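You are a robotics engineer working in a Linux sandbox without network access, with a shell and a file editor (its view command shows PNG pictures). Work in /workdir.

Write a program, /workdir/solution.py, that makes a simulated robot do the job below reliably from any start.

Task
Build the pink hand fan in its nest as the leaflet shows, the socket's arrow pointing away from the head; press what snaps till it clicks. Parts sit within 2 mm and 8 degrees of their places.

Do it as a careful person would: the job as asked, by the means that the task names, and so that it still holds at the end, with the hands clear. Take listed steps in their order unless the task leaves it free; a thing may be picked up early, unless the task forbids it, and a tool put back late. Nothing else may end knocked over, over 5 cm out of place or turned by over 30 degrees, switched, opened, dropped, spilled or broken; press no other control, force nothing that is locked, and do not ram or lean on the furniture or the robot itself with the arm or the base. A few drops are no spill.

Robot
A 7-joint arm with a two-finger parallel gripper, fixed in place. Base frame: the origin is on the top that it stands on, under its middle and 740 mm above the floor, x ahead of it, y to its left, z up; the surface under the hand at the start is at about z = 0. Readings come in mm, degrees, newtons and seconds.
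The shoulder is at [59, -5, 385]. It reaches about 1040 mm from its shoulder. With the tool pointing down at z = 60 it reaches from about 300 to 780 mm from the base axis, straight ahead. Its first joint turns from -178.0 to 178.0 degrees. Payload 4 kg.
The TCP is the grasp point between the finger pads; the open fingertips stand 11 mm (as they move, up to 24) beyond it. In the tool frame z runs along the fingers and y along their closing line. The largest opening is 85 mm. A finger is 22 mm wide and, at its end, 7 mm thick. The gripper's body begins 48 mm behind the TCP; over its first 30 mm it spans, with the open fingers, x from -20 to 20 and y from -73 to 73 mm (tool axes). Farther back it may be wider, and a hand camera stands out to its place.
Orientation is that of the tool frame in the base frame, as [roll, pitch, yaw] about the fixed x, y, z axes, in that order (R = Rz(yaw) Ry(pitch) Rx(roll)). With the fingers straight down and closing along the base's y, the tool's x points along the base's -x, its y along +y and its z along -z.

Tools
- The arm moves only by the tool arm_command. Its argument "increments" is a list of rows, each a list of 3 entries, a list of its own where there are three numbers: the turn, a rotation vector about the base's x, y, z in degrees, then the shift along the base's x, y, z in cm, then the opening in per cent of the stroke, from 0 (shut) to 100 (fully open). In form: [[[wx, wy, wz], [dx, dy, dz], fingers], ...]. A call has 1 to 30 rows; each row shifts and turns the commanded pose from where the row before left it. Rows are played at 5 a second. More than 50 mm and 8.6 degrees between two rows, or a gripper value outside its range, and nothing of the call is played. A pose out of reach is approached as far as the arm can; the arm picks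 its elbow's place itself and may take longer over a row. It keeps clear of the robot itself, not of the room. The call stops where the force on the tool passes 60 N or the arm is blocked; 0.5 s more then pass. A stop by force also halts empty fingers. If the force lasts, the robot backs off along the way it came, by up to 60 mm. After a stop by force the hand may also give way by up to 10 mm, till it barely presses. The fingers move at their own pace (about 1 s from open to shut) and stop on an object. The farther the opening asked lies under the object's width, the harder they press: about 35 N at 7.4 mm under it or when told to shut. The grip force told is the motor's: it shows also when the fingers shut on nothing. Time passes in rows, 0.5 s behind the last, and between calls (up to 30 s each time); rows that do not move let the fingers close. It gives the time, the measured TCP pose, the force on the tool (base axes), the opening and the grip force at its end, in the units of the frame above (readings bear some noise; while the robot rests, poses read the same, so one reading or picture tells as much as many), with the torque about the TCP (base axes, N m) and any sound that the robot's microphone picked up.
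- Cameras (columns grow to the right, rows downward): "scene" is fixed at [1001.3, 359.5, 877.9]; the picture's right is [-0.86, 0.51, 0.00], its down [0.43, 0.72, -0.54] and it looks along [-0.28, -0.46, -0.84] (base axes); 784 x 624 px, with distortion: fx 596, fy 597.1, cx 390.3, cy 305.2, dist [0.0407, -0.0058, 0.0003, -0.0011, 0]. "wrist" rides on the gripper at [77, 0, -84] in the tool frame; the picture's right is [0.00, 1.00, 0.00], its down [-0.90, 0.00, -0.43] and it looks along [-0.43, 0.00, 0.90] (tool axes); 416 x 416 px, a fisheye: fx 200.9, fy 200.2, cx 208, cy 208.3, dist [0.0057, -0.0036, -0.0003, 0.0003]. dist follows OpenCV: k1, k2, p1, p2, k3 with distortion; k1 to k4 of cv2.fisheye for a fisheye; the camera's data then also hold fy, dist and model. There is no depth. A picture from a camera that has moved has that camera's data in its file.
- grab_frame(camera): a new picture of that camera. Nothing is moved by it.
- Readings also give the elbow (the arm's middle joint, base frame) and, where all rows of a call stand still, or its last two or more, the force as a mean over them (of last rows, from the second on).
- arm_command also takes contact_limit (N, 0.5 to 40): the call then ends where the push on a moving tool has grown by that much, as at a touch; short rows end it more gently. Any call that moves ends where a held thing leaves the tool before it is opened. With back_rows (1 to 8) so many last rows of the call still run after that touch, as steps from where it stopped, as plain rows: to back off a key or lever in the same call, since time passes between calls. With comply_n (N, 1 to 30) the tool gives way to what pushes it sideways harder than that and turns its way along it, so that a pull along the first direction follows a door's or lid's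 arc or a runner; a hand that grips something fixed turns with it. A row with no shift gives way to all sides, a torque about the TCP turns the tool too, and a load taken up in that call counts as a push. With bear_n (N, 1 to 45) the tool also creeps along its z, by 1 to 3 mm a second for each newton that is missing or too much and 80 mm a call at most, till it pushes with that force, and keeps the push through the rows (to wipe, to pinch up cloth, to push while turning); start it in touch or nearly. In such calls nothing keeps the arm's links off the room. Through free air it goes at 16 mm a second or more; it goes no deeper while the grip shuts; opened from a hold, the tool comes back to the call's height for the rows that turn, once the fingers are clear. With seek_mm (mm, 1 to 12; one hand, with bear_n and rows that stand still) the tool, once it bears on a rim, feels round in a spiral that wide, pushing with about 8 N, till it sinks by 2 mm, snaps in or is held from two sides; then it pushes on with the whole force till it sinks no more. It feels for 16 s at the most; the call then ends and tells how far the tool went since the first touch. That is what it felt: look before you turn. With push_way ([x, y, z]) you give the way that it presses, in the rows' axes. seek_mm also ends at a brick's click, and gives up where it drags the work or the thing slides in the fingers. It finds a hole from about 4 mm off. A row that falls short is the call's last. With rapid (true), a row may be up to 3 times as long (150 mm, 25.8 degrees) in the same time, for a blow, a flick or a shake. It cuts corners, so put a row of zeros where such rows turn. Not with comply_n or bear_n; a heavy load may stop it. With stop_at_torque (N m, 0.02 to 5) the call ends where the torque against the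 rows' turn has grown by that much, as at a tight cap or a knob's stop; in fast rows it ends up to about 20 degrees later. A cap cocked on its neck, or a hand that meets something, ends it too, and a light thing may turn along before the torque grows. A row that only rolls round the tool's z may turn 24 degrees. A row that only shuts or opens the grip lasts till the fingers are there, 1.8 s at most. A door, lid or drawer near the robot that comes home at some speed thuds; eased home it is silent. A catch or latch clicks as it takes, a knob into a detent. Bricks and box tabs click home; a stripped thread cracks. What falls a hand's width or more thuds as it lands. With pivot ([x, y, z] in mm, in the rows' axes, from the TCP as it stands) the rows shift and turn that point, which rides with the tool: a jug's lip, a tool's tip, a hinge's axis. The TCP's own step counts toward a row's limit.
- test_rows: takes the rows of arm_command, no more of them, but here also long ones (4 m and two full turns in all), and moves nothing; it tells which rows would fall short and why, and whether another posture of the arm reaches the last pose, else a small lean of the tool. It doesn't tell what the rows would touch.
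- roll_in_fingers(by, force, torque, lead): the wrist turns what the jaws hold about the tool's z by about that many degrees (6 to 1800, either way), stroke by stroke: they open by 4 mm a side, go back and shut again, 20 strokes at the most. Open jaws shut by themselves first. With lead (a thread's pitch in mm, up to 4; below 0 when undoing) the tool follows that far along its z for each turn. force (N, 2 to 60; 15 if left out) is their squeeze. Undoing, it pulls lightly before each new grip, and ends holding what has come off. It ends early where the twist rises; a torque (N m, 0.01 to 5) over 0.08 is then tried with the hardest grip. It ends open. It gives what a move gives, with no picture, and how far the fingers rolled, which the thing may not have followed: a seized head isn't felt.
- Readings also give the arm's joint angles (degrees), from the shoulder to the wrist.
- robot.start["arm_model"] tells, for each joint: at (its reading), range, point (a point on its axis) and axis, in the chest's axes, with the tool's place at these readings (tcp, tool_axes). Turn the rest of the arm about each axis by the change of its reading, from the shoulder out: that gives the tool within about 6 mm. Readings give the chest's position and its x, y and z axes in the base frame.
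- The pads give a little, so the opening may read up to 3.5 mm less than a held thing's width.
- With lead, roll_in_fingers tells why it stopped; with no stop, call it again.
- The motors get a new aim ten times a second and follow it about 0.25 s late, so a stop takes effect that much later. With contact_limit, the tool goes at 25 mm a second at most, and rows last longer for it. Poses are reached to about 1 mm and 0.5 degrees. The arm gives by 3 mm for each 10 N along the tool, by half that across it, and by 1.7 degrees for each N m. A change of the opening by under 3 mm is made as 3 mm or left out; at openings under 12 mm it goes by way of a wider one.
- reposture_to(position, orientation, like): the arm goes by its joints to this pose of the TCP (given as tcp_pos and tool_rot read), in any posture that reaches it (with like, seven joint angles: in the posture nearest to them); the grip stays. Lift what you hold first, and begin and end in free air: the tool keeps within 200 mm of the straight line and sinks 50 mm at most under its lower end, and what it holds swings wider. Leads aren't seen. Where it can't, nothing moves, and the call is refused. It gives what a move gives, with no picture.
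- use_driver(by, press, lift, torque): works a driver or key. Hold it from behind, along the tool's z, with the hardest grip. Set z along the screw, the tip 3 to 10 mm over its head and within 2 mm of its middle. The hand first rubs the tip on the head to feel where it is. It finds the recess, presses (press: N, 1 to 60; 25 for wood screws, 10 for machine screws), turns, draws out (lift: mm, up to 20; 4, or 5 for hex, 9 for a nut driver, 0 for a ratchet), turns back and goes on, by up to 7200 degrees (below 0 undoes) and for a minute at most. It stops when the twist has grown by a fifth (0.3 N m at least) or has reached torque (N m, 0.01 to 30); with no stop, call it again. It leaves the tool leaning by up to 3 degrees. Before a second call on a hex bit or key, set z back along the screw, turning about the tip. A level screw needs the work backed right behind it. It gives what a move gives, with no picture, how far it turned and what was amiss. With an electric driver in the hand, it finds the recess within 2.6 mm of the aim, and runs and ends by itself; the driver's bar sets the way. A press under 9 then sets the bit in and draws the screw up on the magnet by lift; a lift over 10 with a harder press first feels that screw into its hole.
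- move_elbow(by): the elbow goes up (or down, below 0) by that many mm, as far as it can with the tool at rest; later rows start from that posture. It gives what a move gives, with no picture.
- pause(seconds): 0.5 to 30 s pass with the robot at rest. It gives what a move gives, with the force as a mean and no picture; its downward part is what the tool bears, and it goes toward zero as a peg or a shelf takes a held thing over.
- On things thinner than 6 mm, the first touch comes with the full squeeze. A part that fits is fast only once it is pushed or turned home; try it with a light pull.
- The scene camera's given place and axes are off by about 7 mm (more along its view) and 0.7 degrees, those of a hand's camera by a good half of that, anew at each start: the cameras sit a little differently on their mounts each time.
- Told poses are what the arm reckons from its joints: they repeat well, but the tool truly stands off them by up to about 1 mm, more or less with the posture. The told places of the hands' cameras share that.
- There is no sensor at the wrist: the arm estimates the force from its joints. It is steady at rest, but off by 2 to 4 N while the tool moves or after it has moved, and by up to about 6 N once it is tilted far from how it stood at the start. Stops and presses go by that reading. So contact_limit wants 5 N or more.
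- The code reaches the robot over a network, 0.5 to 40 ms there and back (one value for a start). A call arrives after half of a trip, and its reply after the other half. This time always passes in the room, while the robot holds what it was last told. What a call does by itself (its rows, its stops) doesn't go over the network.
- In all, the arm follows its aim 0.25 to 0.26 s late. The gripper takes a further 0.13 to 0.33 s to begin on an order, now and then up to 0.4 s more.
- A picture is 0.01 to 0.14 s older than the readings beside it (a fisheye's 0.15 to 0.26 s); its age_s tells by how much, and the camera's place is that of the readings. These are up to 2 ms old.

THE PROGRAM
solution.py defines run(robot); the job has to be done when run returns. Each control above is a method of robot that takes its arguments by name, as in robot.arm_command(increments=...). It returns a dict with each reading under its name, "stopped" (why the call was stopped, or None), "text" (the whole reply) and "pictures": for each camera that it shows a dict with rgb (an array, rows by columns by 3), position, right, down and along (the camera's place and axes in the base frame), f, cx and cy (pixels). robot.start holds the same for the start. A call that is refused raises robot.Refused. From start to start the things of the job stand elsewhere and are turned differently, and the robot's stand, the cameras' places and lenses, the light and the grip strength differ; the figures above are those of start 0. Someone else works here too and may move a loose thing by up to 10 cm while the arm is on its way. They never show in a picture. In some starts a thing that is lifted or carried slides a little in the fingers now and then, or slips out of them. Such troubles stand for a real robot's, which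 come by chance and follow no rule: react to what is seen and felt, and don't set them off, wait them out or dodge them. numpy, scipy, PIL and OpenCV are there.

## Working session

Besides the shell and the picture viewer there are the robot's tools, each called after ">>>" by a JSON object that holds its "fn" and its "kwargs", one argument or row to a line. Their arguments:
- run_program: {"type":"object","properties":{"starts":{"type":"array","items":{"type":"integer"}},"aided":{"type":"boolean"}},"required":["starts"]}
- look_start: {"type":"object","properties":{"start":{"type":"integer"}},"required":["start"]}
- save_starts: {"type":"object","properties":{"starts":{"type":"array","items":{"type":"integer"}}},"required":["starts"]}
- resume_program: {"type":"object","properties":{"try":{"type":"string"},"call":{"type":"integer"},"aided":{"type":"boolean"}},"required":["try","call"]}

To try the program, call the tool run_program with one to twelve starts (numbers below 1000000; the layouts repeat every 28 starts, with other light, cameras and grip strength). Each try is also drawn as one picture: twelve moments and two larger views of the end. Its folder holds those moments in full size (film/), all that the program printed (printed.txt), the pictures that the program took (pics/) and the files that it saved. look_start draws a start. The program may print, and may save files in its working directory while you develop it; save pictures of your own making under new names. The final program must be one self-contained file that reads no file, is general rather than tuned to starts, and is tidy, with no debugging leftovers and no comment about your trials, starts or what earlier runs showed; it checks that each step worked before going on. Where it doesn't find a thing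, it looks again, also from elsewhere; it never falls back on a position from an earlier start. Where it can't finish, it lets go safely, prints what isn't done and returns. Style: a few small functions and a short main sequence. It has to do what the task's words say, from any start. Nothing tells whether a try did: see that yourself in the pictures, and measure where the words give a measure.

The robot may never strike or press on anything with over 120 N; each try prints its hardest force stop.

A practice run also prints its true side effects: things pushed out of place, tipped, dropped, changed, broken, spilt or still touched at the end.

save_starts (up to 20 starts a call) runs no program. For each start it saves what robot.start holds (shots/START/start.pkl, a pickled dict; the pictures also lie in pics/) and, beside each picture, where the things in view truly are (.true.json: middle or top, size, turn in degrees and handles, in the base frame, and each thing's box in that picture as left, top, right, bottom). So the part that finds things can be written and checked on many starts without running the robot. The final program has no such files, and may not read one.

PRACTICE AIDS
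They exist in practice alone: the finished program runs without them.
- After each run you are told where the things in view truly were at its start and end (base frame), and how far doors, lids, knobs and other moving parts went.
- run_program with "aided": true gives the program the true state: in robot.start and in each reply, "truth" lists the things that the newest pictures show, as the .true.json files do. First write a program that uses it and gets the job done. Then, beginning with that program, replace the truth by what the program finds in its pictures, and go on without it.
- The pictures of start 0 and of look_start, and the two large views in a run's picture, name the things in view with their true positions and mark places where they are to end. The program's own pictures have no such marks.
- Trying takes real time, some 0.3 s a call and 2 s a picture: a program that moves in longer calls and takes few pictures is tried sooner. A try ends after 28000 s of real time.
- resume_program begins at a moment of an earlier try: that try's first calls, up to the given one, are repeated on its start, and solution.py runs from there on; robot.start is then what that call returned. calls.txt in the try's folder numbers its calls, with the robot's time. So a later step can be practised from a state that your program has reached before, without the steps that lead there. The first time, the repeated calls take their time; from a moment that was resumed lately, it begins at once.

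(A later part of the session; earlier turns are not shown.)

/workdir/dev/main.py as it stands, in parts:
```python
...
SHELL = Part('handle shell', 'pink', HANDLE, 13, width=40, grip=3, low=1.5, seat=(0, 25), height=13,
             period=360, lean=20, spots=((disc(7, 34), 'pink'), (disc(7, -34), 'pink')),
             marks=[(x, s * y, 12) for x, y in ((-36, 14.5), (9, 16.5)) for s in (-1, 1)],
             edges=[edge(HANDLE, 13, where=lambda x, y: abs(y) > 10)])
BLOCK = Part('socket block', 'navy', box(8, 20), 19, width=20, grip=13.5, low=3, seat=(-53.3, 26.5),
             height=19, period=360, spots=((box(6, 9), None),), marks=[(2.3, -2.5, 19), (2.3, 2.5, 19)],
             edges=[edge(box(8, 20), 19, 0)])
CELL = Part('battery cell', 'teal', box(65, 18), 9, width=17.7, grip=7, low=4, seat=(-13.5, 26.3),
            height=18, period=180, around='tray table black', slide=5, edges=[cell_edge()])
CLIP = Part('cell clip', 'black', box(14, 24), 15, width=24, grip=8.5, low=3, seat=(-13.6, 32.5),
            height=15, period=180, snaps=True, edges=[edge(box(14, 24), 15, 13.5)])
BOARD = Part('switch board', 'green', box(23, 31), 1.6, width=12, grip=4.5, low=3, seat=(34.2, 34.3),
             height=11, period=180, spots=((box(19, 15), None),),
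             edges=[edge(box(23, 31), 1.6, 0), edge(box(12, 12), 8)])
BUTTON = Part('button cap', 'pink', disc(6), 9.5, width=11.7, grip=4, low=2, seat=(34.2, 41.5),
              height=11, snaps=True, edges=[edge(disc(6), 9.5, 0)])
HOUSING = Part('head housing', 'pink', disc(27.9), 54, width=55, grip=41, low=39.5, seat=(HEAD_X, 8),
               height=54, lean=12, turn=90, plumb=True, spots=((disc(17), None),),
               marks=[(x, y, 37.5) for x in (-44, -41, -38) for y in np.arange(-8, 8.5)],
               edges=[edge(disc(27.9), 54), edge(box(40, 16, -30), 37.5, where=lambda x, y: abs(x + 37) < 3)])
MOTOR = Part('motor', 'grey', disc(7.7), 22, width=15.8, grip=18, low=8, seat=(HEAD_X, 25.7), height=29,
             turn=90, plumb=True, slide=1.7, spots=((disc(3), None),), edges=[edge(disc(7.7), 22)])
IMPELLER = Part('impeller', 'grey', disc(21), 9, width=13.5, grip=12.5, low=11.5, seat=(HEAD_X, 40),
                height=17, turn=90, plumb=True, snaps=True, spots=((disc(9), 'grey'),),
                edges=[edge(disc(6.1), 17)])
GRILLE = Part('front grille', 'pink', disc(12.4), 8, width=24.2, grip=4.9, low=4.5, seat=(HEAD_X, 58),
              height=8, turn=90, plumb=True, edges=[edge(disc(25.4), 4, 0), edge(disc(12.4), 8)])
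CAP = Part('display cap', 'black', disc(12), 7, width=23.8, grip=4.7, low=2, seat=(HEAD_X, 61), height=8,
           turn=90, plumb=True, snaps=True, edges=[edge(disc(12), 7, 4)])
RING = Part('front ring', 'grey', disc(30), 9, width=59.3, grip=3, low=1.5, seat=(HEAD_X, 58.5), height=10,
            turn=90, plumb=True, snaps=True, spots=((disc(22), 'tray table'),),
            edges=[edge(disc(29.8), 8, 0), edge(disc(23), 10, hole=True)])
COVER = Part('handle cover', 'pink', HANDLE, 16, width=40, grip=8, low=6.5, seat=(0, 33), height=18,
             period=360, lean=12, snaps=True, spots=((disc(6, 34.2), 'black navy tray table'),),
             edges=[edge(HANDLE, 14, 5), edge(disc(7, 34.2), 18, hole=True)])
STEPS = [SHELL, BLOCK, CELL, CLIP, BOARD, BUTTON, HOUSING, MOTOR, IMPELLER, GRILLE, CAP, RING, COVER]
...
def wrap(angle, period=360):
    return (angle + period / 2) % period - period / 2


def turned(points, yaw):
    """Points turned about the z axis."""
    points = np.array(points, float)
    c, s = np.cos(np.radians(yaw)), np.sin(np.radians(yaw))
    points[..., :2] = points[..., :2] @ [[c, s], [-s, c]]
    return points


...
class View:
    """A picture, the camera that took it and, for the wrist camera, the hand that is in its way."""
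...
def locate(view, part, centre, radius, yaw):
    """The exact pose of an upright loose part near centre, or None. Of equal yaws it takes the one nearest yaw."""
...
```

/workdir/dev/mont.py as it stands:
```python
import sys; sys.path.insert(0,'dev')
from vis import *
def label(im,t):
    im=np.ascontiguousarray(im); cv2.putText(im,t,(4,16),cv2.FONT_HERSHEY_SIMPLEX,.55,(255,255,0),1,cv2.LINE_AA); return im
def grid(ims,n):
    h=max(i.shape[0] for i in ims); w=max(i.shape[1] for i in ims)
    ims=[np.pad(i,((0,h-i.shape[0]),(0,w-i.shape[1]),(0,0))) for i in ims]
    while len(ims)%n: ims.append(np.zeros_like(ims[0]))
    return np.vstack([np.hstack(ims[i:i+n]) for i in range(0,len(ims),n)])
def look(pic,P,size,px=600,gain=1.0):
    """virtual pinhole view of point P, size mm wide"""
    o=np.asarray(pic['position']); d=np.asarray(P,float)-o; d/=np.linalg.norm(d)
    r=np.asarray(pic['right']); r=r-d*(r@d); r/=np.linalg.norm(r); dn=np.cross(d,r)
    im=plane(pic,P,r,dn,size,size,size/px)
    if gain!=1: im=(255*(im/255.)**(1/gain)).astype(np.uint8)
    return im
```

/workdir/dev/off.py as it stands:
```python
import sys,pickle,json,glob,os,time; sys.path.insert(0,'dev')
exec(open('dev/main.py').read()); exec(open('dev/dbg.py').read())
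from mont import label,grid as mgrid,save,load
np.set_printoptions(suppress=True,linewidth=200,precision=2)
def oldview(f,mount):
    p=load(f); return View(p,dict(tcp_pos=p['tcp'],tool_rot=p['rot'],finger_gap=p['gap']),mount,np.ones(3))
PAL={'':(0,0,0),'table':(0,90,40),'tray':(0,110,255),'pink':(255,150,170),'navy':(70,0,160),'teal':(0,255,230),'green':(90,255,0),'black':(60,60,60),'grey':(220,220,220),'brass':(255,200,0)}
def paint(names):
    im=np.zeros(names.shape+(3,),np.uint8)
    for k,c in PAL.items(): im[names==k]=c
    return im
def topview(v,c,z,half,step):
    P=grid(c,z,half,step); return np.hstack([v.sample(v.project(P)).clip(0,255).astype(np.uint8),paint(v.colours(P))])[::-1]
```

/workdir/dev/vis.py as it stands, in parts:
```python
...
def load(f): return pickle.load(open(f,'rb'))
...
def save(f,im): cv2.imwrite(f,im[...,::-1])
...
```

>>> {"fn": "run_program", "kwargs": {
  "starts": [0,3,4],
  "aided": true
}}

```text
start 0: the program ran to its end; ended at 71 s after 45 calls; force stops 0; side effects: none; picture: runs/016_start0/film.png
truly, at the start (base frame, mm): ribbed handle shell middle [688.0, -318.0, 11.0], turned 93.0 degrees; charging socket block middle [693.0, -428.0, 14.0], turned 93.0 degrees; fan battery cell middle [514.0, -111.0, 9.0], turned 78.0 degrees; switch board middle [618.0, -277.0, 10.0], turned 93.0 degrees; head housing middle [778.0, 170.0, 31.0], turned 94.0 degrees; small motor middle [787.0, 266.0, 19.0], turned 94.0 degrees; front grille middle [649.0, 149.0, 8.0], turned 94.0 degrees; cell clip middle [621.0, -347.0, 11.0], turned 93.0 degrees; button cap middle [624.0, -416.0, 10.0], turned 93.0 degrees; loose impeller middle [723.0, 248.0, 12.0], turned 94.0 degrees; display cap middle [714.0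, 156.0, 8.0], turned 94.0 degrees; front ring middle [640.0, 239.0, 9.0], turned 94.0 degrees; handle cover middle [556.0, -349.0, 13.0], turned 93.0 degrees; hand fan leaflet middle [341.0, -136.0, 133.0], turned 89.0 degrees; handle parts tray middle [624.0, -346.0, 7.0], turned 93.0 degrees
truly, at the end (base frame, mm): ribbed handle shell middle [688.0, -318.0, 11.0], turned 93.0 degrees; charging socket block middle [693.0, -428.0, 14.0], turned 93.0 degrees; fan battery cell middle [514.0, -111.0, 9.0], turned 78.0 degrees; switch board middle [618.0, -277.0, 10.0], turned 93.0 degrees; head housing middle [778.0, 170.0, 31.0], turned 94.0 degrees; small motor middle [787.0, 266.0, 19.0], turned 94.0 degrees; front grille middle [649.0, 149.0, 8.0], turned 94.0 degrees; cell clip middle [621.0, -347.0, 11.0], turned 93.0 degrees; button cap middle [624.0, -416.0, 10.0], turned 93.0 degrees; loose impeller middle [723.0, 248.0, 12.0], turned 94.0 degrees; display cap middle [714.0, 156.0, 8.0], turned 94.0 degrees; front ring middle [640.0, 239.0, 9.0], turned 94.0 degrees; handle cover middle [556.0, -349.0, 13.0], turned 93.0 degrees; head parts tray middle [711.0, 198.0, 7.0], turned 94.0 degrees; boxed wrist strap middle [334.0, 246.0, 14.0], turned 90.0 degrees; boxed wrist strap middle [336.0, 297.0, 14.0], turned 89.0 degrees

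start 3: the program ran to its end; ended at 81 s after 46 calls; force stops 0; side effects: none; picture: runs/016_start3/film.png
truly, at the start (base frame, mm): ribbed handle shell middle [733.0, -323.0, 11.0], turned 86.0 degrees; charging socket block middle [725.0, -433.0, 14.0], turned 86.0 degrees; fan battery cell middle [569.0, -42.0, 9.0], turned 110.0 degrees; switch board middle [669.0, -274.0, 10.0], turned 86.0 degrees; head housing middle [713.0, 171.0, 31.0], turned 116.0 degrees; small motor middle [685.0, 263.0, 19.0], turned 116.0 degrees; front grille middle [602.0, 103.0, 8.0], turned 116.0 degrees; cell clip middle [664.0, -343.0, 11.0], turned 86.0 degrees; button cap middle [659.0, -413.0, 10.0], turned 86.0 degrees; loose impeller middle [632.0, 223.0, 12.0], turned 116.0 degrees; display cap middle [659.0, 133.0, 8.0], turned 116.0 degrees; front ring middle [560.0, 183.0, 9.0], turned 116.0 degrees; handle cover middle [599.0, -339.0, 13.0], turned 86.0 degrees; boxed wrist strap middle [384.0, 246.0, 14.0], turned 90.0 degrees; boxed wrist strap middle [386.0, 297.0, 14.0], turned 89.0 degrees; boxed wrist strap middle [386.0, 349.0, 14.0], turned 88.0 degrees
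truly, at the end (base frame, mm): ribbed handle shell middle [733.0, -323.0, 11.0], turned 86.0 degrees; charging socket block middle [725.0, -433.0, 14.0], turned 86.0 degrees; fan battery cell middle [569.0, -42.0, 9.0], turned 110.0 degrees; switch board middle [669.0, -274.0, 10.0], turned 86.0 degrees; head housing middle [713.0, 171.0, 31.0], turned 116.0 degrees; small motor middle [685.0, 263.0, 19.0], turned 116.0 degrees; front grille middle [602.0, 103.0, 8.0], turned 116.0 degrees; cell clip middle [664.0, -343.0, 11.0], turned 86.0 degrees; button cap middle [659.0, -413.0, 10.0], turned 86.0 degrees; loose impeller middle [632.0, 223.0, 12.0], turned 116.0 degrees; display cap middle [659.0, 133.0, 8.0], turned 116.0 degrees; front ring middle [560.0, 183.0, 9.0], turned 116.0 degrees; handle cover middle [599.0, -339.0, 13.0], turned 86.0 degrees; head parts tray middle [641.0, 172.0, 7.0], turned 116.0 degrees; boxed wrist strap middle [384.0, 246.0, 14.0], turned 90.0 degrees; boxed wrist strap middle [386.0, 297.0, 14.0], turned 89.0 degrees

start 4: the program ran to its end; ended at 74 s after 49 calls; force stops 0; side effects: none; picture: runs/016_start4/film.png
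truly, at the start (base frame, mm): ribbed handle shell middle [703.0, -137.0, 11.0], turned -173.0 degrees; charging socket block middle [812.0, -123.0, 14.0], turned -173.0 degrees; fan battery cell middle [463.0, -392.0, 9.0], turned 160.0 degrees; switch board middle [667.0, -210.0, 10.0], turned -173.0 degrees; head housing middle [228.0, -192.0, 31.0], turned -156.0 degrees; small motor middle [135.0, -216.0, 19.0], turned -156.0 degrees; front grille middle [291.0, -306.0, 8.0], turned -156.0 degrees; cell clip middle [736.0, -201.0, 11.0], turned -173.0 degrees; button cap middle [806.0, -193.0, 10.0], turned -173.0 degrees; loose impeller middle [173.0, -271.0, 12.0], turned -156.0 degrees; display cap middle [263.0, -247.0, 8.0], turned -156.0 degrees; front ring middle [210.0, -345.0, 9.0], turned -156.0 degrees; handle cover middle [744.0, -266.0, 13.0], turned -173.0 degrees; handle parts tray middle [736.0, -199.0, 7.0], turned -173.0 degrees
truly, at the end (base frame, mm): ribbed handle shell middle [678.0, -154.0, 11.0], turned -173.0 degrees; charging socket block middle [812.0, -123.0, 14.0], turned -173.0 degrees; fan battery cell middle [463.0, -392.0, 9.0], turned 160.0 degrees; switch board middle [667.0, -210.0, 10.0], turned -173.0 degrees; head housing middle [228.0, -192.0, 31.0], turned -156.0 degrees; small motor middle [135.0, -216.0, 19.0], turned -156.0 degrees; front grille middle [291.0, -306.0, 8.0], turned -156.0 degrees; cell clip middle [736.0, -201.0, 11.0], turned -173.0 degrees; button cap middle [806.0, -193.0, 10.0], turned -173.0 degrees; loose impeller middle [173.0, -271.0, 12.0], turned -156.0 degrees; display cap middle [263.0, -247.0, 8.0], turned -156.0 degrees; front ring middle [210.0, -345.0, 9.0], turned -156.0 degrees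; handle cover middle [744.0, -266.0, 13.0], turned -173.0 degrees; head parts tray middle [224.0, -265.0, 7.0], turned -156.0 degrees; hand fan leaflet middle [451.0, -531.0, 133.0], turned 179.0 degrees; boxed wrist strap middle [154.0, -566.0, 14.0], turned -180.0 degrees
```

```bash
cd /workdir; for d in runs/01[678]*; do echo $d; cat $d/log.txt; done
```

```text
runs/016_start0
   1 nest [705.9 198.2 618.3 -340.2] 0.72 [662.1 -104.0 0.00 90.00]
  13 calibrated [664.2 -113.3 0.00 89.85] [-0.06 -0.04 0.11 -2.38 2.20 7.07] 0.88
  19 handle shell 0.00 0
  21 socket block 0.00 14
  23 cell clip 0.00 0
  25 switch board 0.00 0
  27 button cap 0.00 0
  29 handle cover 0.00 0
  31 battery cell 0.00 0
  33 head housing -5.00 0
  35 motor -30.00 0
  37 impeller 0.00 0
  39 front grille 0.00 0
  41 display cap 0.00 0
  43 front ring 0.00 0
cpu 2
runs/016_start3
   1 nest [645.2 173.6 674.6 -329.2] 0.73 [722.9 -98.82 0.00 90.00]
  14 calibrated [716.3 -114.3 0.00 89.97] [0.17 -0.06 -0.21 1.16 -1.37 -1.47] 0.88
  20 handle shell 0.00 14
  22 socket block 5.00 28
  24 cell clip 0.00 0
  26 switch board 0.00 0
  28 button cap 0.00 2
  30 handle cover 0.00 0
  32 battery cell 0.00 0
  34 head housing 0.00 0
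  36 motor 0.00 0
  38 impeller 0.00 0
  40 front grille 0.00 0
  42 display cap 0.00 0
  44 front ring 0.00 0
cpu 2
runs/016_start4
   1 nest [737.9 -215.2 220.9 -288.0] 0.15 [551.4 -305.6 0.00 84.00]
   3 nest [738.0 -215.4 221.6 -288.0] 0.86 [512.8 -251.7 0.00 180.0]
  17 calibrated [513.1 -235.2 0.00 180.0] [0.18 0.08 0.07 1.59 -1.89 -2.92] 0.91
  23 handle shell 0.00 0
  25 socket block 0.00 8
  27 cell clip 0.00 0
  29 switch board 0.00 0
  31 button cap 0.00 10
  33 handle cover 0.00 4
  35 battery cell 0.00 0
  37 head housing 0.00 0
  39 motor 0.00 0
  41 impeller 0.00 0
  43 front grille 0.00 0
  45 display cap 0.00 0
  47 front ring 0.00 0
cpu 2
```

>>> {"fn": "run_program", "kwargs": {
  "starts": [9,12,13,17,20,24],
  "aided": true
}}

```text
start 9: the program ran to its end; ended at 63 s after 45 calls; force stops 0; side effects: none; picture: runs/017_start9/film.png
truly, at the start (base frame, mm): ribbed handle shell middle [653.0, 274.0, 11.0], turned 136.0 degrees; charging socket block middle [732.0, 198.0, 14.0], turned 136.0 degrees; fan battery cell middle [334.0, 320.0, 9.0], turned 122.0 degrees; switch board middle [573.0, 256.0, 10.0], turned 136.0 degrees; head housing middle [405.0, 642.0, 31.0], turned 122.0 degrees; small motor middle [368.0, 730.0, 19.0], turned 122.0 degrees; front grille middle [302.0, 562.0, 8.0], turned 122.0 degrees; cell clip middle [624.0, 208.0, 11.0], turned 136.0 degrees; button cap middle [674.0, 160.0, 10.0], turned 136.0 degrees; loose impeller middle [319.0, 684.0, 12.0], turned 122.0 degrees; display cap middle [356.0, 598.0, 8.0], turned 122.0 degrees; front ring middle [251.0, 636.0, 9.0], turned 122.0 degrees; handle cover middle [579.0, 161.0, 13.0], turned 136.0 degrees; hand fan leaflet middle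 [213.0, 193.0, 133.0], turned 132.0 degrees; boxed wrist strap middle [-8.0, 410.0, 14.0], turned 135.0 degrees; boxed wrist strap middle [-43.0, 447.0, 14.0], turned 134.0 degrees
truly, at the end (base frame, mm): ribbed handle shell middle [653.0, 274.0, 11.0], turned 136.0 degrees; charging socket block middle [732.0, 198.0, 14.0], turned 136.0 degrees; switch board middle [573.0, 256.0, 10.0], turned 136.0 degrees; head housing middle [405.0, 642.0, 31.0], turned 122.0 degrees; small motor middle [368.0, 730.0, 19.0], turned 122.0 degrees; front grille middle [302.0, 562.0, 8.0], turned 122.0 degrees; cell clip middle [624.0, 208.0, 11.0], turned 136.0 degrees; button cap middle [674.0, 160.0, 10.0], turned 136.0 degrees; loose impeller middle [319.0, 684.0, 12.0], turned 122.0 degrees; display cap middle [356.0, 598.0, 8.0], turned 122.0 degrees; front ring middle [251.0, 636.0, 9.0], turned 122.0 degrees; handle cover middle [579.0, 161.0, 13.0], turned 136.0 degrees; head parts tray middle [333.0, 635.0, 7.0], turned 122.0 degrees; boxed wrist strap middle [-8.0, 410.0, 14.0], turned 135.0 degrees; boxed wrist strap middle [-43.0, 447.0, 14.0], turned 134.0 degrees; hand fan leaflet middle [213.0, 193.0, 133.0], turned 132.0 degrees

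start 12: the program ran to its end; ended at 81 s after 46 calls; force stops 0; side effects: none; picture: runs/017_start12/film.png
truly, at the start (base frame, mm): ribbed handle shell middle [738.0, -272.0, 11.0], turned 83.0 degrees; charging socket block middle [726.0, -381.0, 14.0], turned 83.0 degrees; fan battery cell middle [564.0, -44.0, 9.0], turned 73.0 degrees; switch board middle [676.0, -220.0, 10.0], turned 83.0 degrees; head housing middle [771.0, 242.0, 31.0], turned 99.0 degrees; small motor middle [770.0, 338.0, 19.0], turned 99.0 degrees; front grille middle [645.0, 208.0, 8.0], turned 99.0 degrees; cell clip middle [668.0, -289.0, 11.0], turned 83.0 degrees; button cap middle [660.0, -359.0, 10.0], turned 83.0 degrees; loose impeller middle [708.0, 314.0, 12.0], turned 99.0 degrees; display cap middle [708.0, 221.0, 8.0], turned 99.0 degrees; front ring middle [627.0, 297.0, 9.0], turned 99.0 degrees; handle cover middle [603.0, -282.0, 13.0], turned 83.0 degrees; hand fan leaflet middle [414.0, -61.0, 133.0], turned 86.0 degrees; head parts tray middle [701.0, 263.0, 7.0], turned 99.0 degrees; boxed wrist strap middle [384.0, 296.0, 14.0], turned 90.0 degrees
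truly, at the end (base frame, mm): ribbed handle shell middle [738.0, -272.0, 11.0], turned 83.0 degrees; charging socket block middle [726.0, -381.0, 14.0], turned 83.0 degrees; fan battery cell middle [564.0, -44.0, 9.0], turned 73.0 degrees; switch board middle [676.0, -220.0, 10.0], turned 83.0 degrees; head housing middle [771.0, 242.0, 31.0], turned 99.0 degrees; small motor middle [770.0, 338.0, 19.0], turned 99.0 degrees; front grille middle [645.0, 208.0, 8.0], turned 99.0 degrees; cell clip middle [668.0, -289.0, 11.0], turned 83.0 degrees; button cap middle [660.0, -359.0, 10.0], turned 83.0 degrees; loose impeller middle [708.0, 314.0, 12.0], turned 99.0 degrees; display cap middle [708.0, 221.0, 8.0], turned 99.0 degrees; front ring middle [627.0, 297.0, 9.0], turned 99.0 degrees; handle cover middle [603.0, -282.0, 13.0], turned 83.0 degrees; head parts tray middle [701.0, 263.0, 7.0], turned 99.0 degrees; boxed wrist strap middle [384.0, 296.0, 14.0], turned 90.0 degrees; boxed wrist strap middle [386.0, 347.0, 14.0], turned 89.0 degrees

start 13: the program ran to its end; ended at 72 s after 45 calls; force stops 0; side effects: none; picture: runs/017_start13/film.png
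truly, at the start (base frame, mm): ribbed handle shell middle [704.0, -220.0, 11.0], turned 92.0 degrees; charging socket block middle [708.0, -330.0, 14.0], turned 92.0 degrees; fan battery cell middle [562.0, -43.0, 12.0], turned 90.0 degrees; switch board middle [635.0, -177.0, 10.0], turned 92.0 degrees; head housing middle [706.0, 249.0, 31.0], turned 72.0 degrees; small motor middle [749.0, 334.0, 19.0], turned 72.0 degrees; front grille middle [578.0, 278.0, 8.0], turned 72.0 degrees; cell clip middle [637.0, -247.0, 11.0], turned 92.0 degrees; button cap middle [640.0, -317.0, 10.0], turned 92.0 degrees; loose impeller middle [683.0, 342.0, 12.0], turned 72.0 degrees; display cap middle [640.0, 259.0, 8.0], turned 72.0 degrees; front ring middle [603.0, 364.0, 9.0], turned 72.0 degrees; handle cover middle [572.0, -250.0, 13.0], turned 92.0 degrees; hand fan leaflet middle [383.0, 15.0, 133.0], turned 89.0 degrees; handle parts tray middle [640.0, -247.0, 7.0], turned 92.0 degrees
truly, at the end (base frame, mm): ribbed handle shell middle [704.0, -220.0, 11.0], turned 92.0 degrees; charging socket block middle [708.0, -330.0, 14.0], turned 92.0 degrees; fan battery cell middle [562.0, -43.0, 12.0], turned 90.0 degrees; switch board middle [635.0, -177.0, 10.0], turned 92.0 degrees; head housing middle [706.0, 249.0, 31.0], turned 72.0 degrees; small motor middle [749.0, 334.0, 19.0], turned 72.0 degrees; front grille middle [578.0, 278.0, 8.0], turned 72.0 degrees; cell clip middle [637.0, -247.0, 11.0], turned 92.0 degrees; button cap middle [640.0, -317.0, 10.0], turned 92.0 degrees; loose impeller middle [683.0, 342.0, 12.0], turned 72.0 degrees; display cap middle [640.0, 259.0, 8.0], turned 72.0 degrees; front ring middle [603.0, 364.0, 9.0], turned 72.0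 degrees; handle cover middle [572.0, -250.0, 13.0], turned 92.0 degrees; head parts tray middle [654.0, 300.0, 7.0], turned 72.0 degrees; boxed wrist strap middle [334.0, 346.0, 14.0], turned 90.0 degrees; boxed wrist strap middle [336.0, 397.0, 14.0], turned 89.0 degrees

start 17: the program ran to its end; ended at 28 s after 5 calls; force stops 0; side effects: none; picture: runs/017_start17/film.png
truly, at the start (base frame, mm): ribbed handle shell middle [722.0, -367.0, 11.0], turned 88.0 degrees; charging socket block middle [718.0, -477.0, 14.0], turned 88.0 degrees; fan battery cell middle [578.0, -142.0, 9.0], turned 69.0 degrees; switch board middle [656.0, -319.0, 10.0], turned 88.0 degrees; head housing middle [762.0, 102.0, 31.0], turned 98.0 degrees; small motor middle [763.0, 198.0, 19.0], turned 98.0 degrees; front grille middle [635.0, 71.0, 8.0], turned 98.0 degrees; cell clip middle [653.0, -389.0, 11.0], turned 88.0 degrees; button cap middle [650.0, -459.0, 10.0], turned 88.0 degrees; loose impeller middle [700.0, 176.0, 12.0], turned 98.0 degrees; display cap middle [699.0, 82.0, 8.0], turned 98.0 degrees; front ring middle [619.0, 159.0, 9.0], turned 98.0 degrees; handle cover middle [588.0, -386.0, 13.0], turned 88.0 degrees; boxed wrist strap middle [384.0, 196.0, 14.0], turned 90.0 degrees; hand fan leaflet middle [386.0, -88.0, 133.0], turned 87.0 degrees; boxed wrist strap middle [386.0, 247.0, 14.0], turned 89.0 degrees
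truly, at the end (base frame, mm): ribbed handle shell middle [722.0, -367.0, 11.0], turned 88.0 degrees; charging socket block middle [718.0, -477.0, 14.0], turned 88.0 degrees; fan battery cell middle [578.0, -142.0, 9.0], turned 69.0 degrees; switch board middle [656.0, -319.0, 10.0], turned 88.0 degrees; head housing middle [762.0, 102.0, 31.0], turned 98.0 degrees; small motor middle [763.0, 198.0, 19.0], turned 98.0 degrees; front grille middle [635.0, 71.0, 8.0], turned 98.0 degrees; cell clip middle [653.0, -389.0, 11.0], turned 88.0 degrees; button cap middle [650.0, -459.0, 10.0], turned 88.0 degrees; loose impeller middle [700.0, 176.0, 12.0], turned 98.0 degrees; display cap middle [699.0, 82.0, 8.0], turned 98.0 degrees; front ring middle [619.0, 159.0, 9.0], turned 98.0 degrees; handle cover middle [588.0, -386.0, 13.0], turned 88.0 degrees; handle parts tray middle [656.0, -389.0, 7.0], turned 88.0 degrees; hand fan leaflet middle [386.0, -88.0, 133.0], turned 87.0 degrees
Traceback (most recent call last):
  File "solution.py", line 813, in run
    try: _run(r)
         ~~~~^^^
  File "solution.py", line 772, in run
    b.calibrate(b.find_nest()); tag[0]='survey'; b.survey()
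    ~~~~~~~~~~~^^^^^^^^^^^^^^^
  File "solution.py", line 582, in calibrate
    views.append(arm.look_at(placed([x, 0, 0], pose), yaw, z, lean))
                 ~~~~~~~~~~~^^^^^^^^^^^^^^^^^^^^^^^^^^^^^^^^^^^^^^^
  File "solution.py", line 545, in look_at
    raise Failed('the hand was stopped on its way: ' + str(self.reading['stopped']))
<run_path>.Failed: the hand was stopped on its way: None

start 20: the program ran to its end; ended at 66 s after 45 calls; force stops 0; side effects: none; picture: runs/017_start20/film.png
truly, at the start (base frame, mm): ribbed handle shell middle [701.0, -218.0, 11.0], turned 87.0 degrees; charging socket block middle [696.0, -328.0, 14.0], turned 87.0 degrees; fan battery cell middle [541.0, 41.0, 9.0], turned 94.0 degrees; switch board middle [636.0, -169.0, 10.0], turned 87.0 degrees; head housing middle [757.0, 236.0, 31.0], turned 63.0 degrees; small motor middle [813.0, 314.0, 19.0], turned 63.0 degrees; front grille middle [635.0, 284.0, 8.0], turned 63.0 degrees; cell clip middle [632.0, -239.0, 11.0], turned 87.0 degrees; button cap middle [629.0, -309.0, 10.0], turned 87.0 degrees; loose impeller middle [749.0, 332.0, 12.0], turned 63.0 degrees; display cap middle [694.0, 256.0, 8.0], turned 63.0 degrees; front ring middle [673.0, 366.0, 9.0], turned 63.0 degrees; handle cover middle [567.0, -236.0, 13.0], turned 87.0 degrees; boxed wrist strap middle [334.0, 346.0, 14.0], turned 90.0 degrees; boxed wrist strap middle [263.0, 346.0, 14.0], turned 90.0 degrees; boxed wrist strap middle [336.0, 397.0, 14.0], turned 89.0 degrees
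truly, at the end (base frame, mm): ribbed handle shell middle [701.0, -218.0, 11.0], turned 87.0 degrees; charging socket block middle [696.0, -328.0, 14.0], turned 87.0 degrees; fan battery cell middle [541.0, 41.0, 9.0], turned 94.0 degrees; switch board middle [636.0, -169.0, 10.0], turned 87.0 degrees; head housing middle [757.0, 236.0, 31.0], turned 63.0 degrees; small motor middle [813.0, 314.0, 19.0], turned 63.0 degrees; front grille middle [635.0, 284.0, 8.0], turned 63.0 degrees; cell clip middle [632.0, -239.0, 11.0], turned 87.0 degrees; button cap middle [629.0, -309.0, 10.0], turned 87.0 degrees; loose impeller middle [749.0, 332.0, 12.0], turned 63.0 degrees; display cap middle [694.0, 256.0, 8.0], turned 63.0 degrees; front ring middle [673.0, 366.0, 9.0], turned 63.0 degrees; handle cover middle [567.0, -236.0, 13.0], turned 87.0 degrees; head parts tray middle [714.0, 295.0, 7.0], turned 63.0 degrees; boxed wrist strap middle [334.0, 346.0, 14.0], turned 90.0 degrees; boxed wrist strap middle [336.0, 397.0, 14.0], turned 89.0 degrees

start 24: the program ran to its end; ended at 69 s after 45 calls; force stops 0; side effects: none; picture: runs/017_start24/film.png
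truly, at the start (base frame, mm): ribbed handle shell middle [679.0, -269.0, 11.0], turned 89.0 degrees; charging socket block middle [678.0, -379.0, 14.0], turned 89.0 degrees; fan battery cell middle [467.0, -100.0, 9.0], turned 89.0 degrees; switch board middle [612.0, -224.0, 10.0], turned 89.0 degrees; head housing middle [712.0, 227.0, 31.0], turned 90.0 degrees; small motor middle [727.0, 321.0, 19.0], turned 90.0 degrees; front grille middle [582.0, 215.0, 8.0], turned 90.0 degrees; cell clip middle [611.0, -294.0, 11.0], turned 89.0 degrees; button cap middle [610.0, -364.0, 10.0], turned 89.0 degrees; loose impeller middle [662.0, 309.0, 12.0], turned 90.0 degrees; display cap middle [647.0, 217.0, 8.0], turned 90.0 degrees; front ring middle [579.0, 305.0, 9.0], turned 90.0 degrees; handle cover middle [546.0, -293.0, 13.0], turned 89.0 degrees; hand fan leaflet middle [303.0, -99.0, 133.0], turned 98.0 degrees; handle parts tray middle [614.0, -294.0, 7.0], turned 89.0 degrees; head parts tray middle [647.0, 260.0, 7.0], turned 90.0 degrees
truly, at the end (base frame, mm): ribbed handle shell middle [679.0, -269.0, 11.0], turned 89.0 degrees; charging socket block middle [678.0, -379.0, 14.0], turned 89.0 degrees; switch board middle [612.0, -224.0, 10.0], turned 89.0 degrees; head housing middle [712.0, 227.0, 31.0], turned 90.0 degrees; small motor middle [727.0, 321.0, 19.0], turned 90.0 degrees; front grille middle [582.0, 215.0, 8.0], turned 90.0 degrees; cell clip middle [611.0, -294.0, 11.0], turned 89.0 degrees; button cap middle [610.0, -364.0, 10.0], turned 89.0 degrees; loose impeller middle [662.0, 309.0, 12.0], turned 90.0 degrees; display cap middle [647.0, 217.0, 8.0], turned 90.0 degrees; front ring middle [579.0, 305.0, 9.0], turned 90.0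 degrees; handle cover middle [546.0, -293.0, 13.0], turned 89.0 degrees; head parts tray middle [647.0, 260.0, 7.0], turned 90.0 degrees; boxed wrist strap middle [284.0, 296.0, 14.0], turned 90.0 degrees; boxed wrist strap middle [286.0, 347.0, 14.0], turned 89.0 degrees; boxed wrist strap middle [286.0, 399.0, 14.0], turned 88.0 degrees
```

```bash
cd /workdir; for d in runs/017*; do echo $d; grep -v " 0.00 0$" $d/log.txt; done
```

```text
runs/017_start12
   1 nest [694.5 261.1 662.3 -297.7] 0.71 [711.4 -63.31 0.00 90.00]
  14 calibrated [714.7 -63.15 0.00 90.14] [0.23 0.29 0.02 -3.71 2.16 -0.57] 0.93
  20 handle shell 0.00 8
  22 socket block 0.00 30
  34 head housing -10.00 0
  36 motor -35.00 0
cpu 2
runs/017_start13
   1 nest [636.8 296.4 615.1 -261.5] 0.68 [649.9 -15.53 0.00 90.00]
  13 calibrated [665.5 -12.80 0.00 90.08] [-0.07 0.02 0.13 2.57 1.50 7.24] 0.89
  21 socket block 0.00 4
  35 motor -15.00 0
cpu 2
runs/017_start17
   1 nest [690.7 117.7 651.3 -401.9] 0.72 [716.0 -169.1 0.00 90.00]
   5 REACH
cpu 0
runs/017_start20
   1 nest [727.6 303.2 657.1 -221.4] 0.53 [689.4 13.91 0.00 90.00]
  13 calibrated [664.4 -14.77 0.00 89.96] [0.07 0.15 0.43 2.02 -1.20 0.99] 0.94
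  35 motor -55.00 -4
  37 impeller -15.00 0
cpu 2
runs/017_start24
   1 nest [642.0 244.0 610.0 -316.0] 0.64 [614.0 -63.00 0.00 90.00]
  13 calibrated [614.9 -63.11 0.00 90.19] [0.27 0.61 -0.21 -6.13 1.52 -1.24] 0.93
  21 socket block 0.00 2
cpu 2
runs/017_start9
   1 nest [333.9 627.7 627.0 200.8] 0.74 [477.5 387.3 0.00 132.0]
  13 calibrated [479.6 390.0 0.00 135.1] [-0.14 0.30 -0.35 2.19 -0.00 -2.03] 0.95
  35 motor -50.00 0
cpu 2
```

```bash
cd /workdir; python3 - <<'E'
import pickle
L=pickle.load(open('runs/017_start17/log.pkl','rb'))
for l in L:
    if l[0]!='note': print(l[0],l[1],len(l[2].get('increments',[])),l[3]['tcp_pos'],l[3]['tool_rot'],l[3]['joint angles'],[x for x in l[3]['text'].split('\n') if 'reach' in x])
E
cat > dev/pd.py <<'E'
exec(open('dev/off.py').read())
NAMES={SHELL:'ribbed handle shell',BLOCK:'charging socket block',CELL:'fan battery cell',CLIP:'cell clip',BOARD:'switch board',BUTTON:'button cap',HOUSING:'head housing',MOTOR:'small motor',IMPELLER:'loose impeller',GRILLE:'front grille',CAP:'display cap',RING:'front ring',COVER:'handle cover'}
DATA={}
for f in sorted(glob.glob('runs/*/shots.pkl')):
    d=load(f)
    if len(d['shots'])>10: DATA[int(f.split('start')[1].split('/')[0])]=d
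def mk(d,sh): return View(sh['pic'],sh['reading'],d['mount'],d['gains'])
def tpose(sh,part):
    t=[t for t in sh['truth'] if t['name']==NAMES[part]]
    if not t: return None
    t=t[0]; p=np.array([*t['centre'][:2],4,t['yaw']],float)
    if part is HOUSING: p[:2]+=turned([10,0],p[3])
    return p
E
cat > dev/t4.py <<'E'
exec(open('dev/pd.py').read())
N=[]
def note(*a): N.append(a)
for part in STEPS:
    out=[]
    for s,d in DATA.items():
        sh=[x for x in d['shots'] if x['tag']==part.name][0]; tp=tpose(sh,part); N.clear()
        if tp is None: out.append('   ?   '); continue
        p=locate(mk(d,sh),part,tp+[5,-4,0,0],35,tp[3])
        out.append(f'{s}:{N[0][2]:.2f}'+(f'/{N[1][2]:.2f}' if len(N)>1 else '')+(' FAIL' if p is None else ' %.1f %.1f %.0f %.1f'%(*(p-tp)[:2],p[2],wrap(p[3]-tp[3]))))
    print(part.name,' | '.join(out))
E
python3 dev/t4.py
```

```text
arm_command 1 1 [524.6, 133.0, 369.9] [180.0, 0.0, -179.9] [-14.4, 35.0, -53.6, 79.0, 28.0, 79.8, 141.0] []
arm_command 2 30 [632.4, -53.3, 369.6] [-179.8, 0.1, -45.0] [-3.9, 38.5, 3.6, 57.9, -2.4, 83.7, -38.1] []
arm_command 3 21 [697.0, -165.0, 370.7] [-179.8, 0.0, -179.9] [-9.3, 56.4, 28.2, 23.5, -23.6, 102.3, -159.4] []
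reposture_to 4 0 [696.9, -165.1, 370.5] [179.9, 0.2, 90.1] [-13.4, 55.9, 5.8, 23.2, -4.7, 100.9, 105.9] []
arm_command 5 11 [711.1, -172.6, 370.1] [179.9, -0.2, 89.8] [-14.9, 65.2, 7.6, 2.4, -7.7, 112.4, 105.0] ['out of reach, approached as far as the arm can: row 2 (row 2: joint 4 at its end (1 is at the shoulder); short by 6.0 mm and 0.0 degrees)']
handle shell 0:0.74/1.00 -0.9 0.1 4 -0.6 | 3:0.72/1.00 1.5 -1.0 4 -0.1 | 4:0.89/0.94 0.1 -0.6 0 0.3 | 12:0.69/1.00 -0.2 0.9 4 0.6 | 13:0.71/1.00 0.8 1.1 4 0.2 | 20:0.61/1.00 -0.2 -0.6 4 0.1 | 24:0.68/1.00 -0.4 0.2 4 0.4 | 9:0.67/1.00 -0.8 0.4 4 0.3
socket block 0:0.91/0.82 -0.9 -0.4 4 0.5 | 3:0.97/0.91 1.6 -1.7 4 0.5 | 4:0.88/0.94 -0.2 -0.8 4 -0.4 | 12:0.94/0.59 -1.8 -2.0 4 4.8 | 13:0.96/0.82 0.5 1.2 4 -0.0 | 20:0.93/0.76 -1.1 -0.6 4 -0.1 | 24:0.97/0.79 -0.7 0.6 4 0.4 | 9:0.89/0.88 -0.9 0.2 4 0.3
battery cell 0:0.92/0.82 -1.7 -4.1 0 -0.2 | 3:0.89/0.79 3.1 -5.5 0 -0.2 | 4:0.93/0.81 3.2 -1.8 0 0.2 | 12:0.92/0.78 -1.6 -2.9 0 0.2 | 13:0.94/0.83 -0.0 -4.4 0 -0.2 | 20:0.91/0.83 0.4 -5.6 0 -0.9 | 24:0.96/0.82 0.1 -3.4 0 0.3 | 9:0.93/0.81 1.4 -3.2 0 0.1
cell clip 0:0.89/0.94 -1.3 1.7 4 -0.2 | 3:0.90/0.88 1.0 -0.3 4 0.0 | 4:0.87/0.94 -1.2 -1.1 4 0.0 | 12:0.83/0.94 -0.6 1.3 4 1.2 | 13:0.91/0.94 0.8 1.2 4 0.1 | 20:0.87/0.94 -0.5 -0.6 4 0.0 | 24:0.85/0.85 -0.6 2.2 4 0.1 | 9:0.83/0.81 -1.6 1.0 4 0.5
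switch board 0:0.33 FAIL | 3:0.35/1.00 1.1 0.5 4 0.1 | 4:0.31 FAIL | 12:0.25 FAIL | 13:0.39/1.00 0.2 1.0 4 -0.2 | 20:0.31 FAIL | 24:0.31 FAIL | 9:0.26 FAIL
button cap 0:0.83/1.00 -0.5 0.6 4 0.0 | 3:0.82/0.94 1.0 -0.3 4 0.0 | 4:0.86/0.91 -1.5 0.2 4 0.0 | 12:0.84/0.97 -0.5 1.6 4 0.0 | 13:0.81/0.97 0.7 1.4 4 0.0 | 20:0.84/0.97 -0.3 -0.5 4 0.0 | 24:0.86/0.91 -0.5 1.9 4 0.0 | 9:0.84/0.94 -0.8 0.3 4 0.0
head housing 0:0.67/0.93 -0.1 0.1 0 0.0 | 3:0.72/0.91 1.7 -0.8 0 0.5 | 4:0.68/0.96 -0.5 0.1 0 0.5 | 12:0.72/0.97 -0.9 -0.2 0 1.5 | 13:0.68/0.93 -0.2 -0.3 0 -0.5 | 20:0.66/0.94 -0.7 -1.6 0 0.5 | 24:0.71/0.89 -0.0 -0.1 0 0.5 | 9:0.68/0.94 0.5 -0.9 0 0.0
motor 0:0.91/1.00 -0.8 -0.5 4 0.0 | 3:0.91/1.00 1.5 -0.7 4 0.0 | 4:0.89/1.00 -0.5 -0.2 4 0.0 | 12:0.91/1.00 -0.7 0.1 4 0.0 | 13:0.87/1.00 0.4 0.0 4 0.0 | 20:0.90/1.00 -0.4 -1.6 4 0.0 | 24:0.94/1.00 0.2 0.3 4 0.0 | 9:0.86/1.00 -0.5 -0.4 4 0.0
impeller 0:0.71/1.00 -0.5 0.4 4 0.0 | 3:0.70/1.00 1.9 -1.3 4 0.0 | 4:0.66/1.00 -0.4 0.4 4 0.0 | 12:0.79/1.00 -1.0 0.4 4 0.0 | 13:0.68/1.00 0.5 0.2 4 0.0 | 20:0.74/1.00 -0.2 -1.5 4 0.0 | 24:0.68/0.97 0.1 -0.3 4 0.0 | 9:0.79/1.00 0.7 -0.1 4 0.0
front grille 0:0.23 FAIL | 3:0.33 FAIL | 4:0.24 FAIL | 12:0.27 FAIL | 13:0.22 FAIL | 20:0.13 FAIL | 24:0.27 FAIL | 9:0.22 FAIL
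display cap 0:0.57/1.00 -0.4 -0.5 4 0.0 | 3:0.78/1.00 1.8 -0.3 4 0.0 | 4:0.56/1.00 -0.2 -0.5 4 0.0 | 12:0.63/0.88 -0.4 0.5 4 0.0 | 13:0.46/1.00 0.9 0.3 4 0.0 | 20:0.74/0.98 -0.6 -0.9 4 0.0 | 24:0.63/0.96 -0.3 0.0 4 0.0 | 9:0.63/0.94 -0.5 0.1 4 0.0
front ring 0:0.62/0.30 FAIL | 3:0.60/0.30 FAIL | 4:0.55/0.37 FAIL | 12:0.43/0.61 -0.7 -0.1 4 0.0 | 13:0.55/0.30 FAIL | 20:0.67/0.56 1.3 -1.3 4 0.0 | 24:0.61/0.65 0.6 0.0 4 0.0 | 9:0.69/0.60 0.3 0.2 4 0.0
handle cover 0:0.70/0.85 -0.8 -0.6 4 -0.5 | 3:0.59/0.82 1.1 -1.4 4 -0.1 | 4:0.76/0.80 0.4 0.1 4 0.1 | 12:0.67/0.88 -0.2 0.6 4 0.4 | 13:0.72/0.83 1.1 0.6 4 0.1 | 20:0.47/0.52 -1.5 -28.7 4 -179.7 | 24:0.68/0.85 -0.7 0.4 4 0.3 | 9:0.60/0.86 -0.7 0.1 4 0.3
```

```bash
cd /workdir; cat > dev/t5.py <<'E'
exec(open('dev/pd.py').read())
ims=[]
for pn,ss,half in eval(sys.argv[1]):
  part=eval(pn)
  for s in ss:
    d=DATA[s]; sh=[x for x in d['shots'] if x['tag']==part.name][0]; tp=tpose(sh,part); v=mk(d,sh)
    ims.append(label(topview(v,tp,2+part.top,half,half/140),f'{pn} {s}'))
save('v/a.png',mgrid(ims,3))
E
python3 dev/t5.py "[('BOARD',[0,12,9],30),('GRILLE',[0,20,13],36),('RING',[0,12,13],40),('COVER',[20,0,3],80),('CAP',[0,13,3],25)]"
```

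```text
(no output)
```

View /workdir/v/a.png

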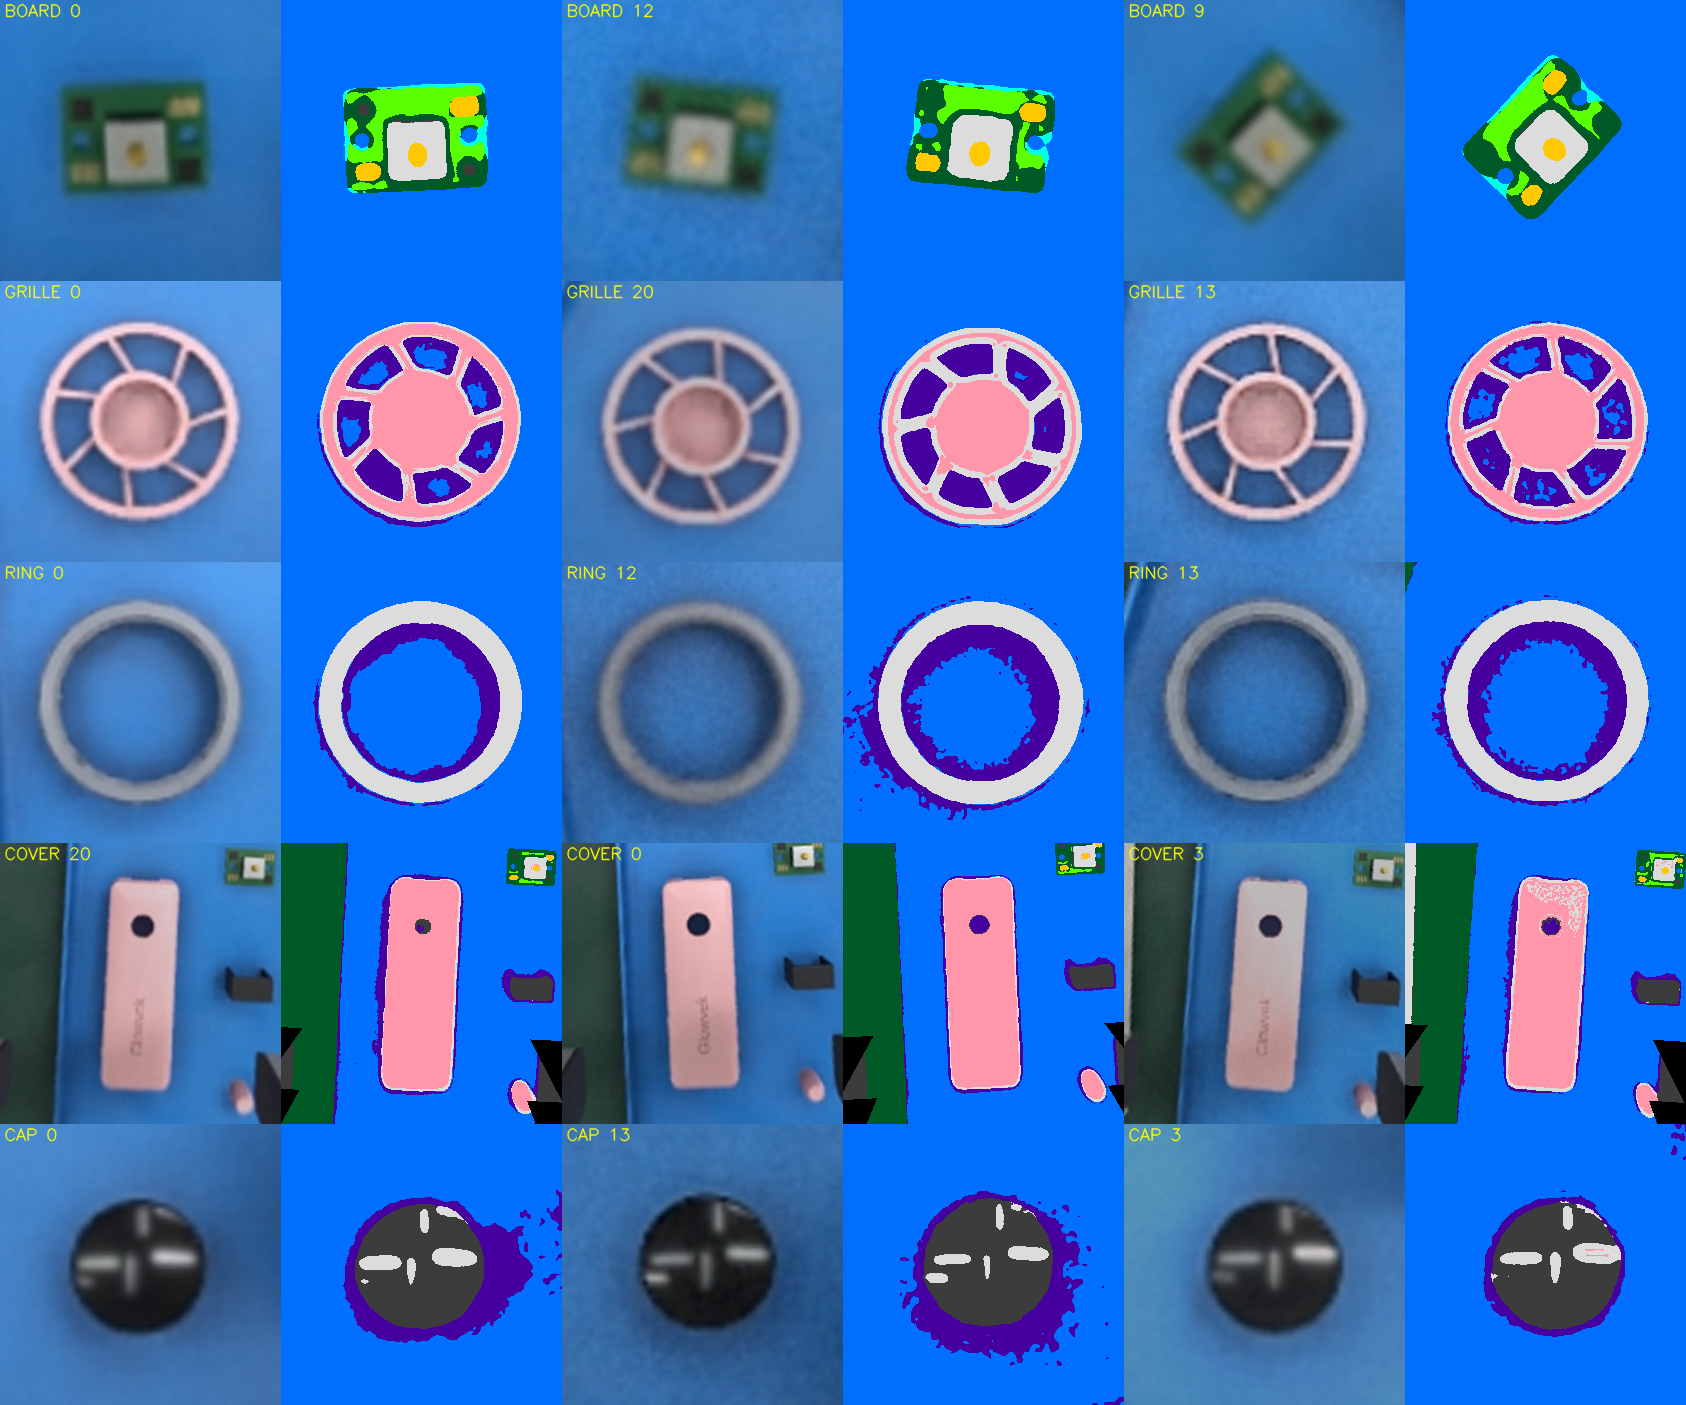

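```bash
cd /workdir; python3 dev/t5.py "[('CELL',[0,13,9],50),('BLOCK',[0,12,3],25),('CLIP',[0,12,9],25),('BUTTON',[0,12,4],20)]"
```

```text
(no output)
```

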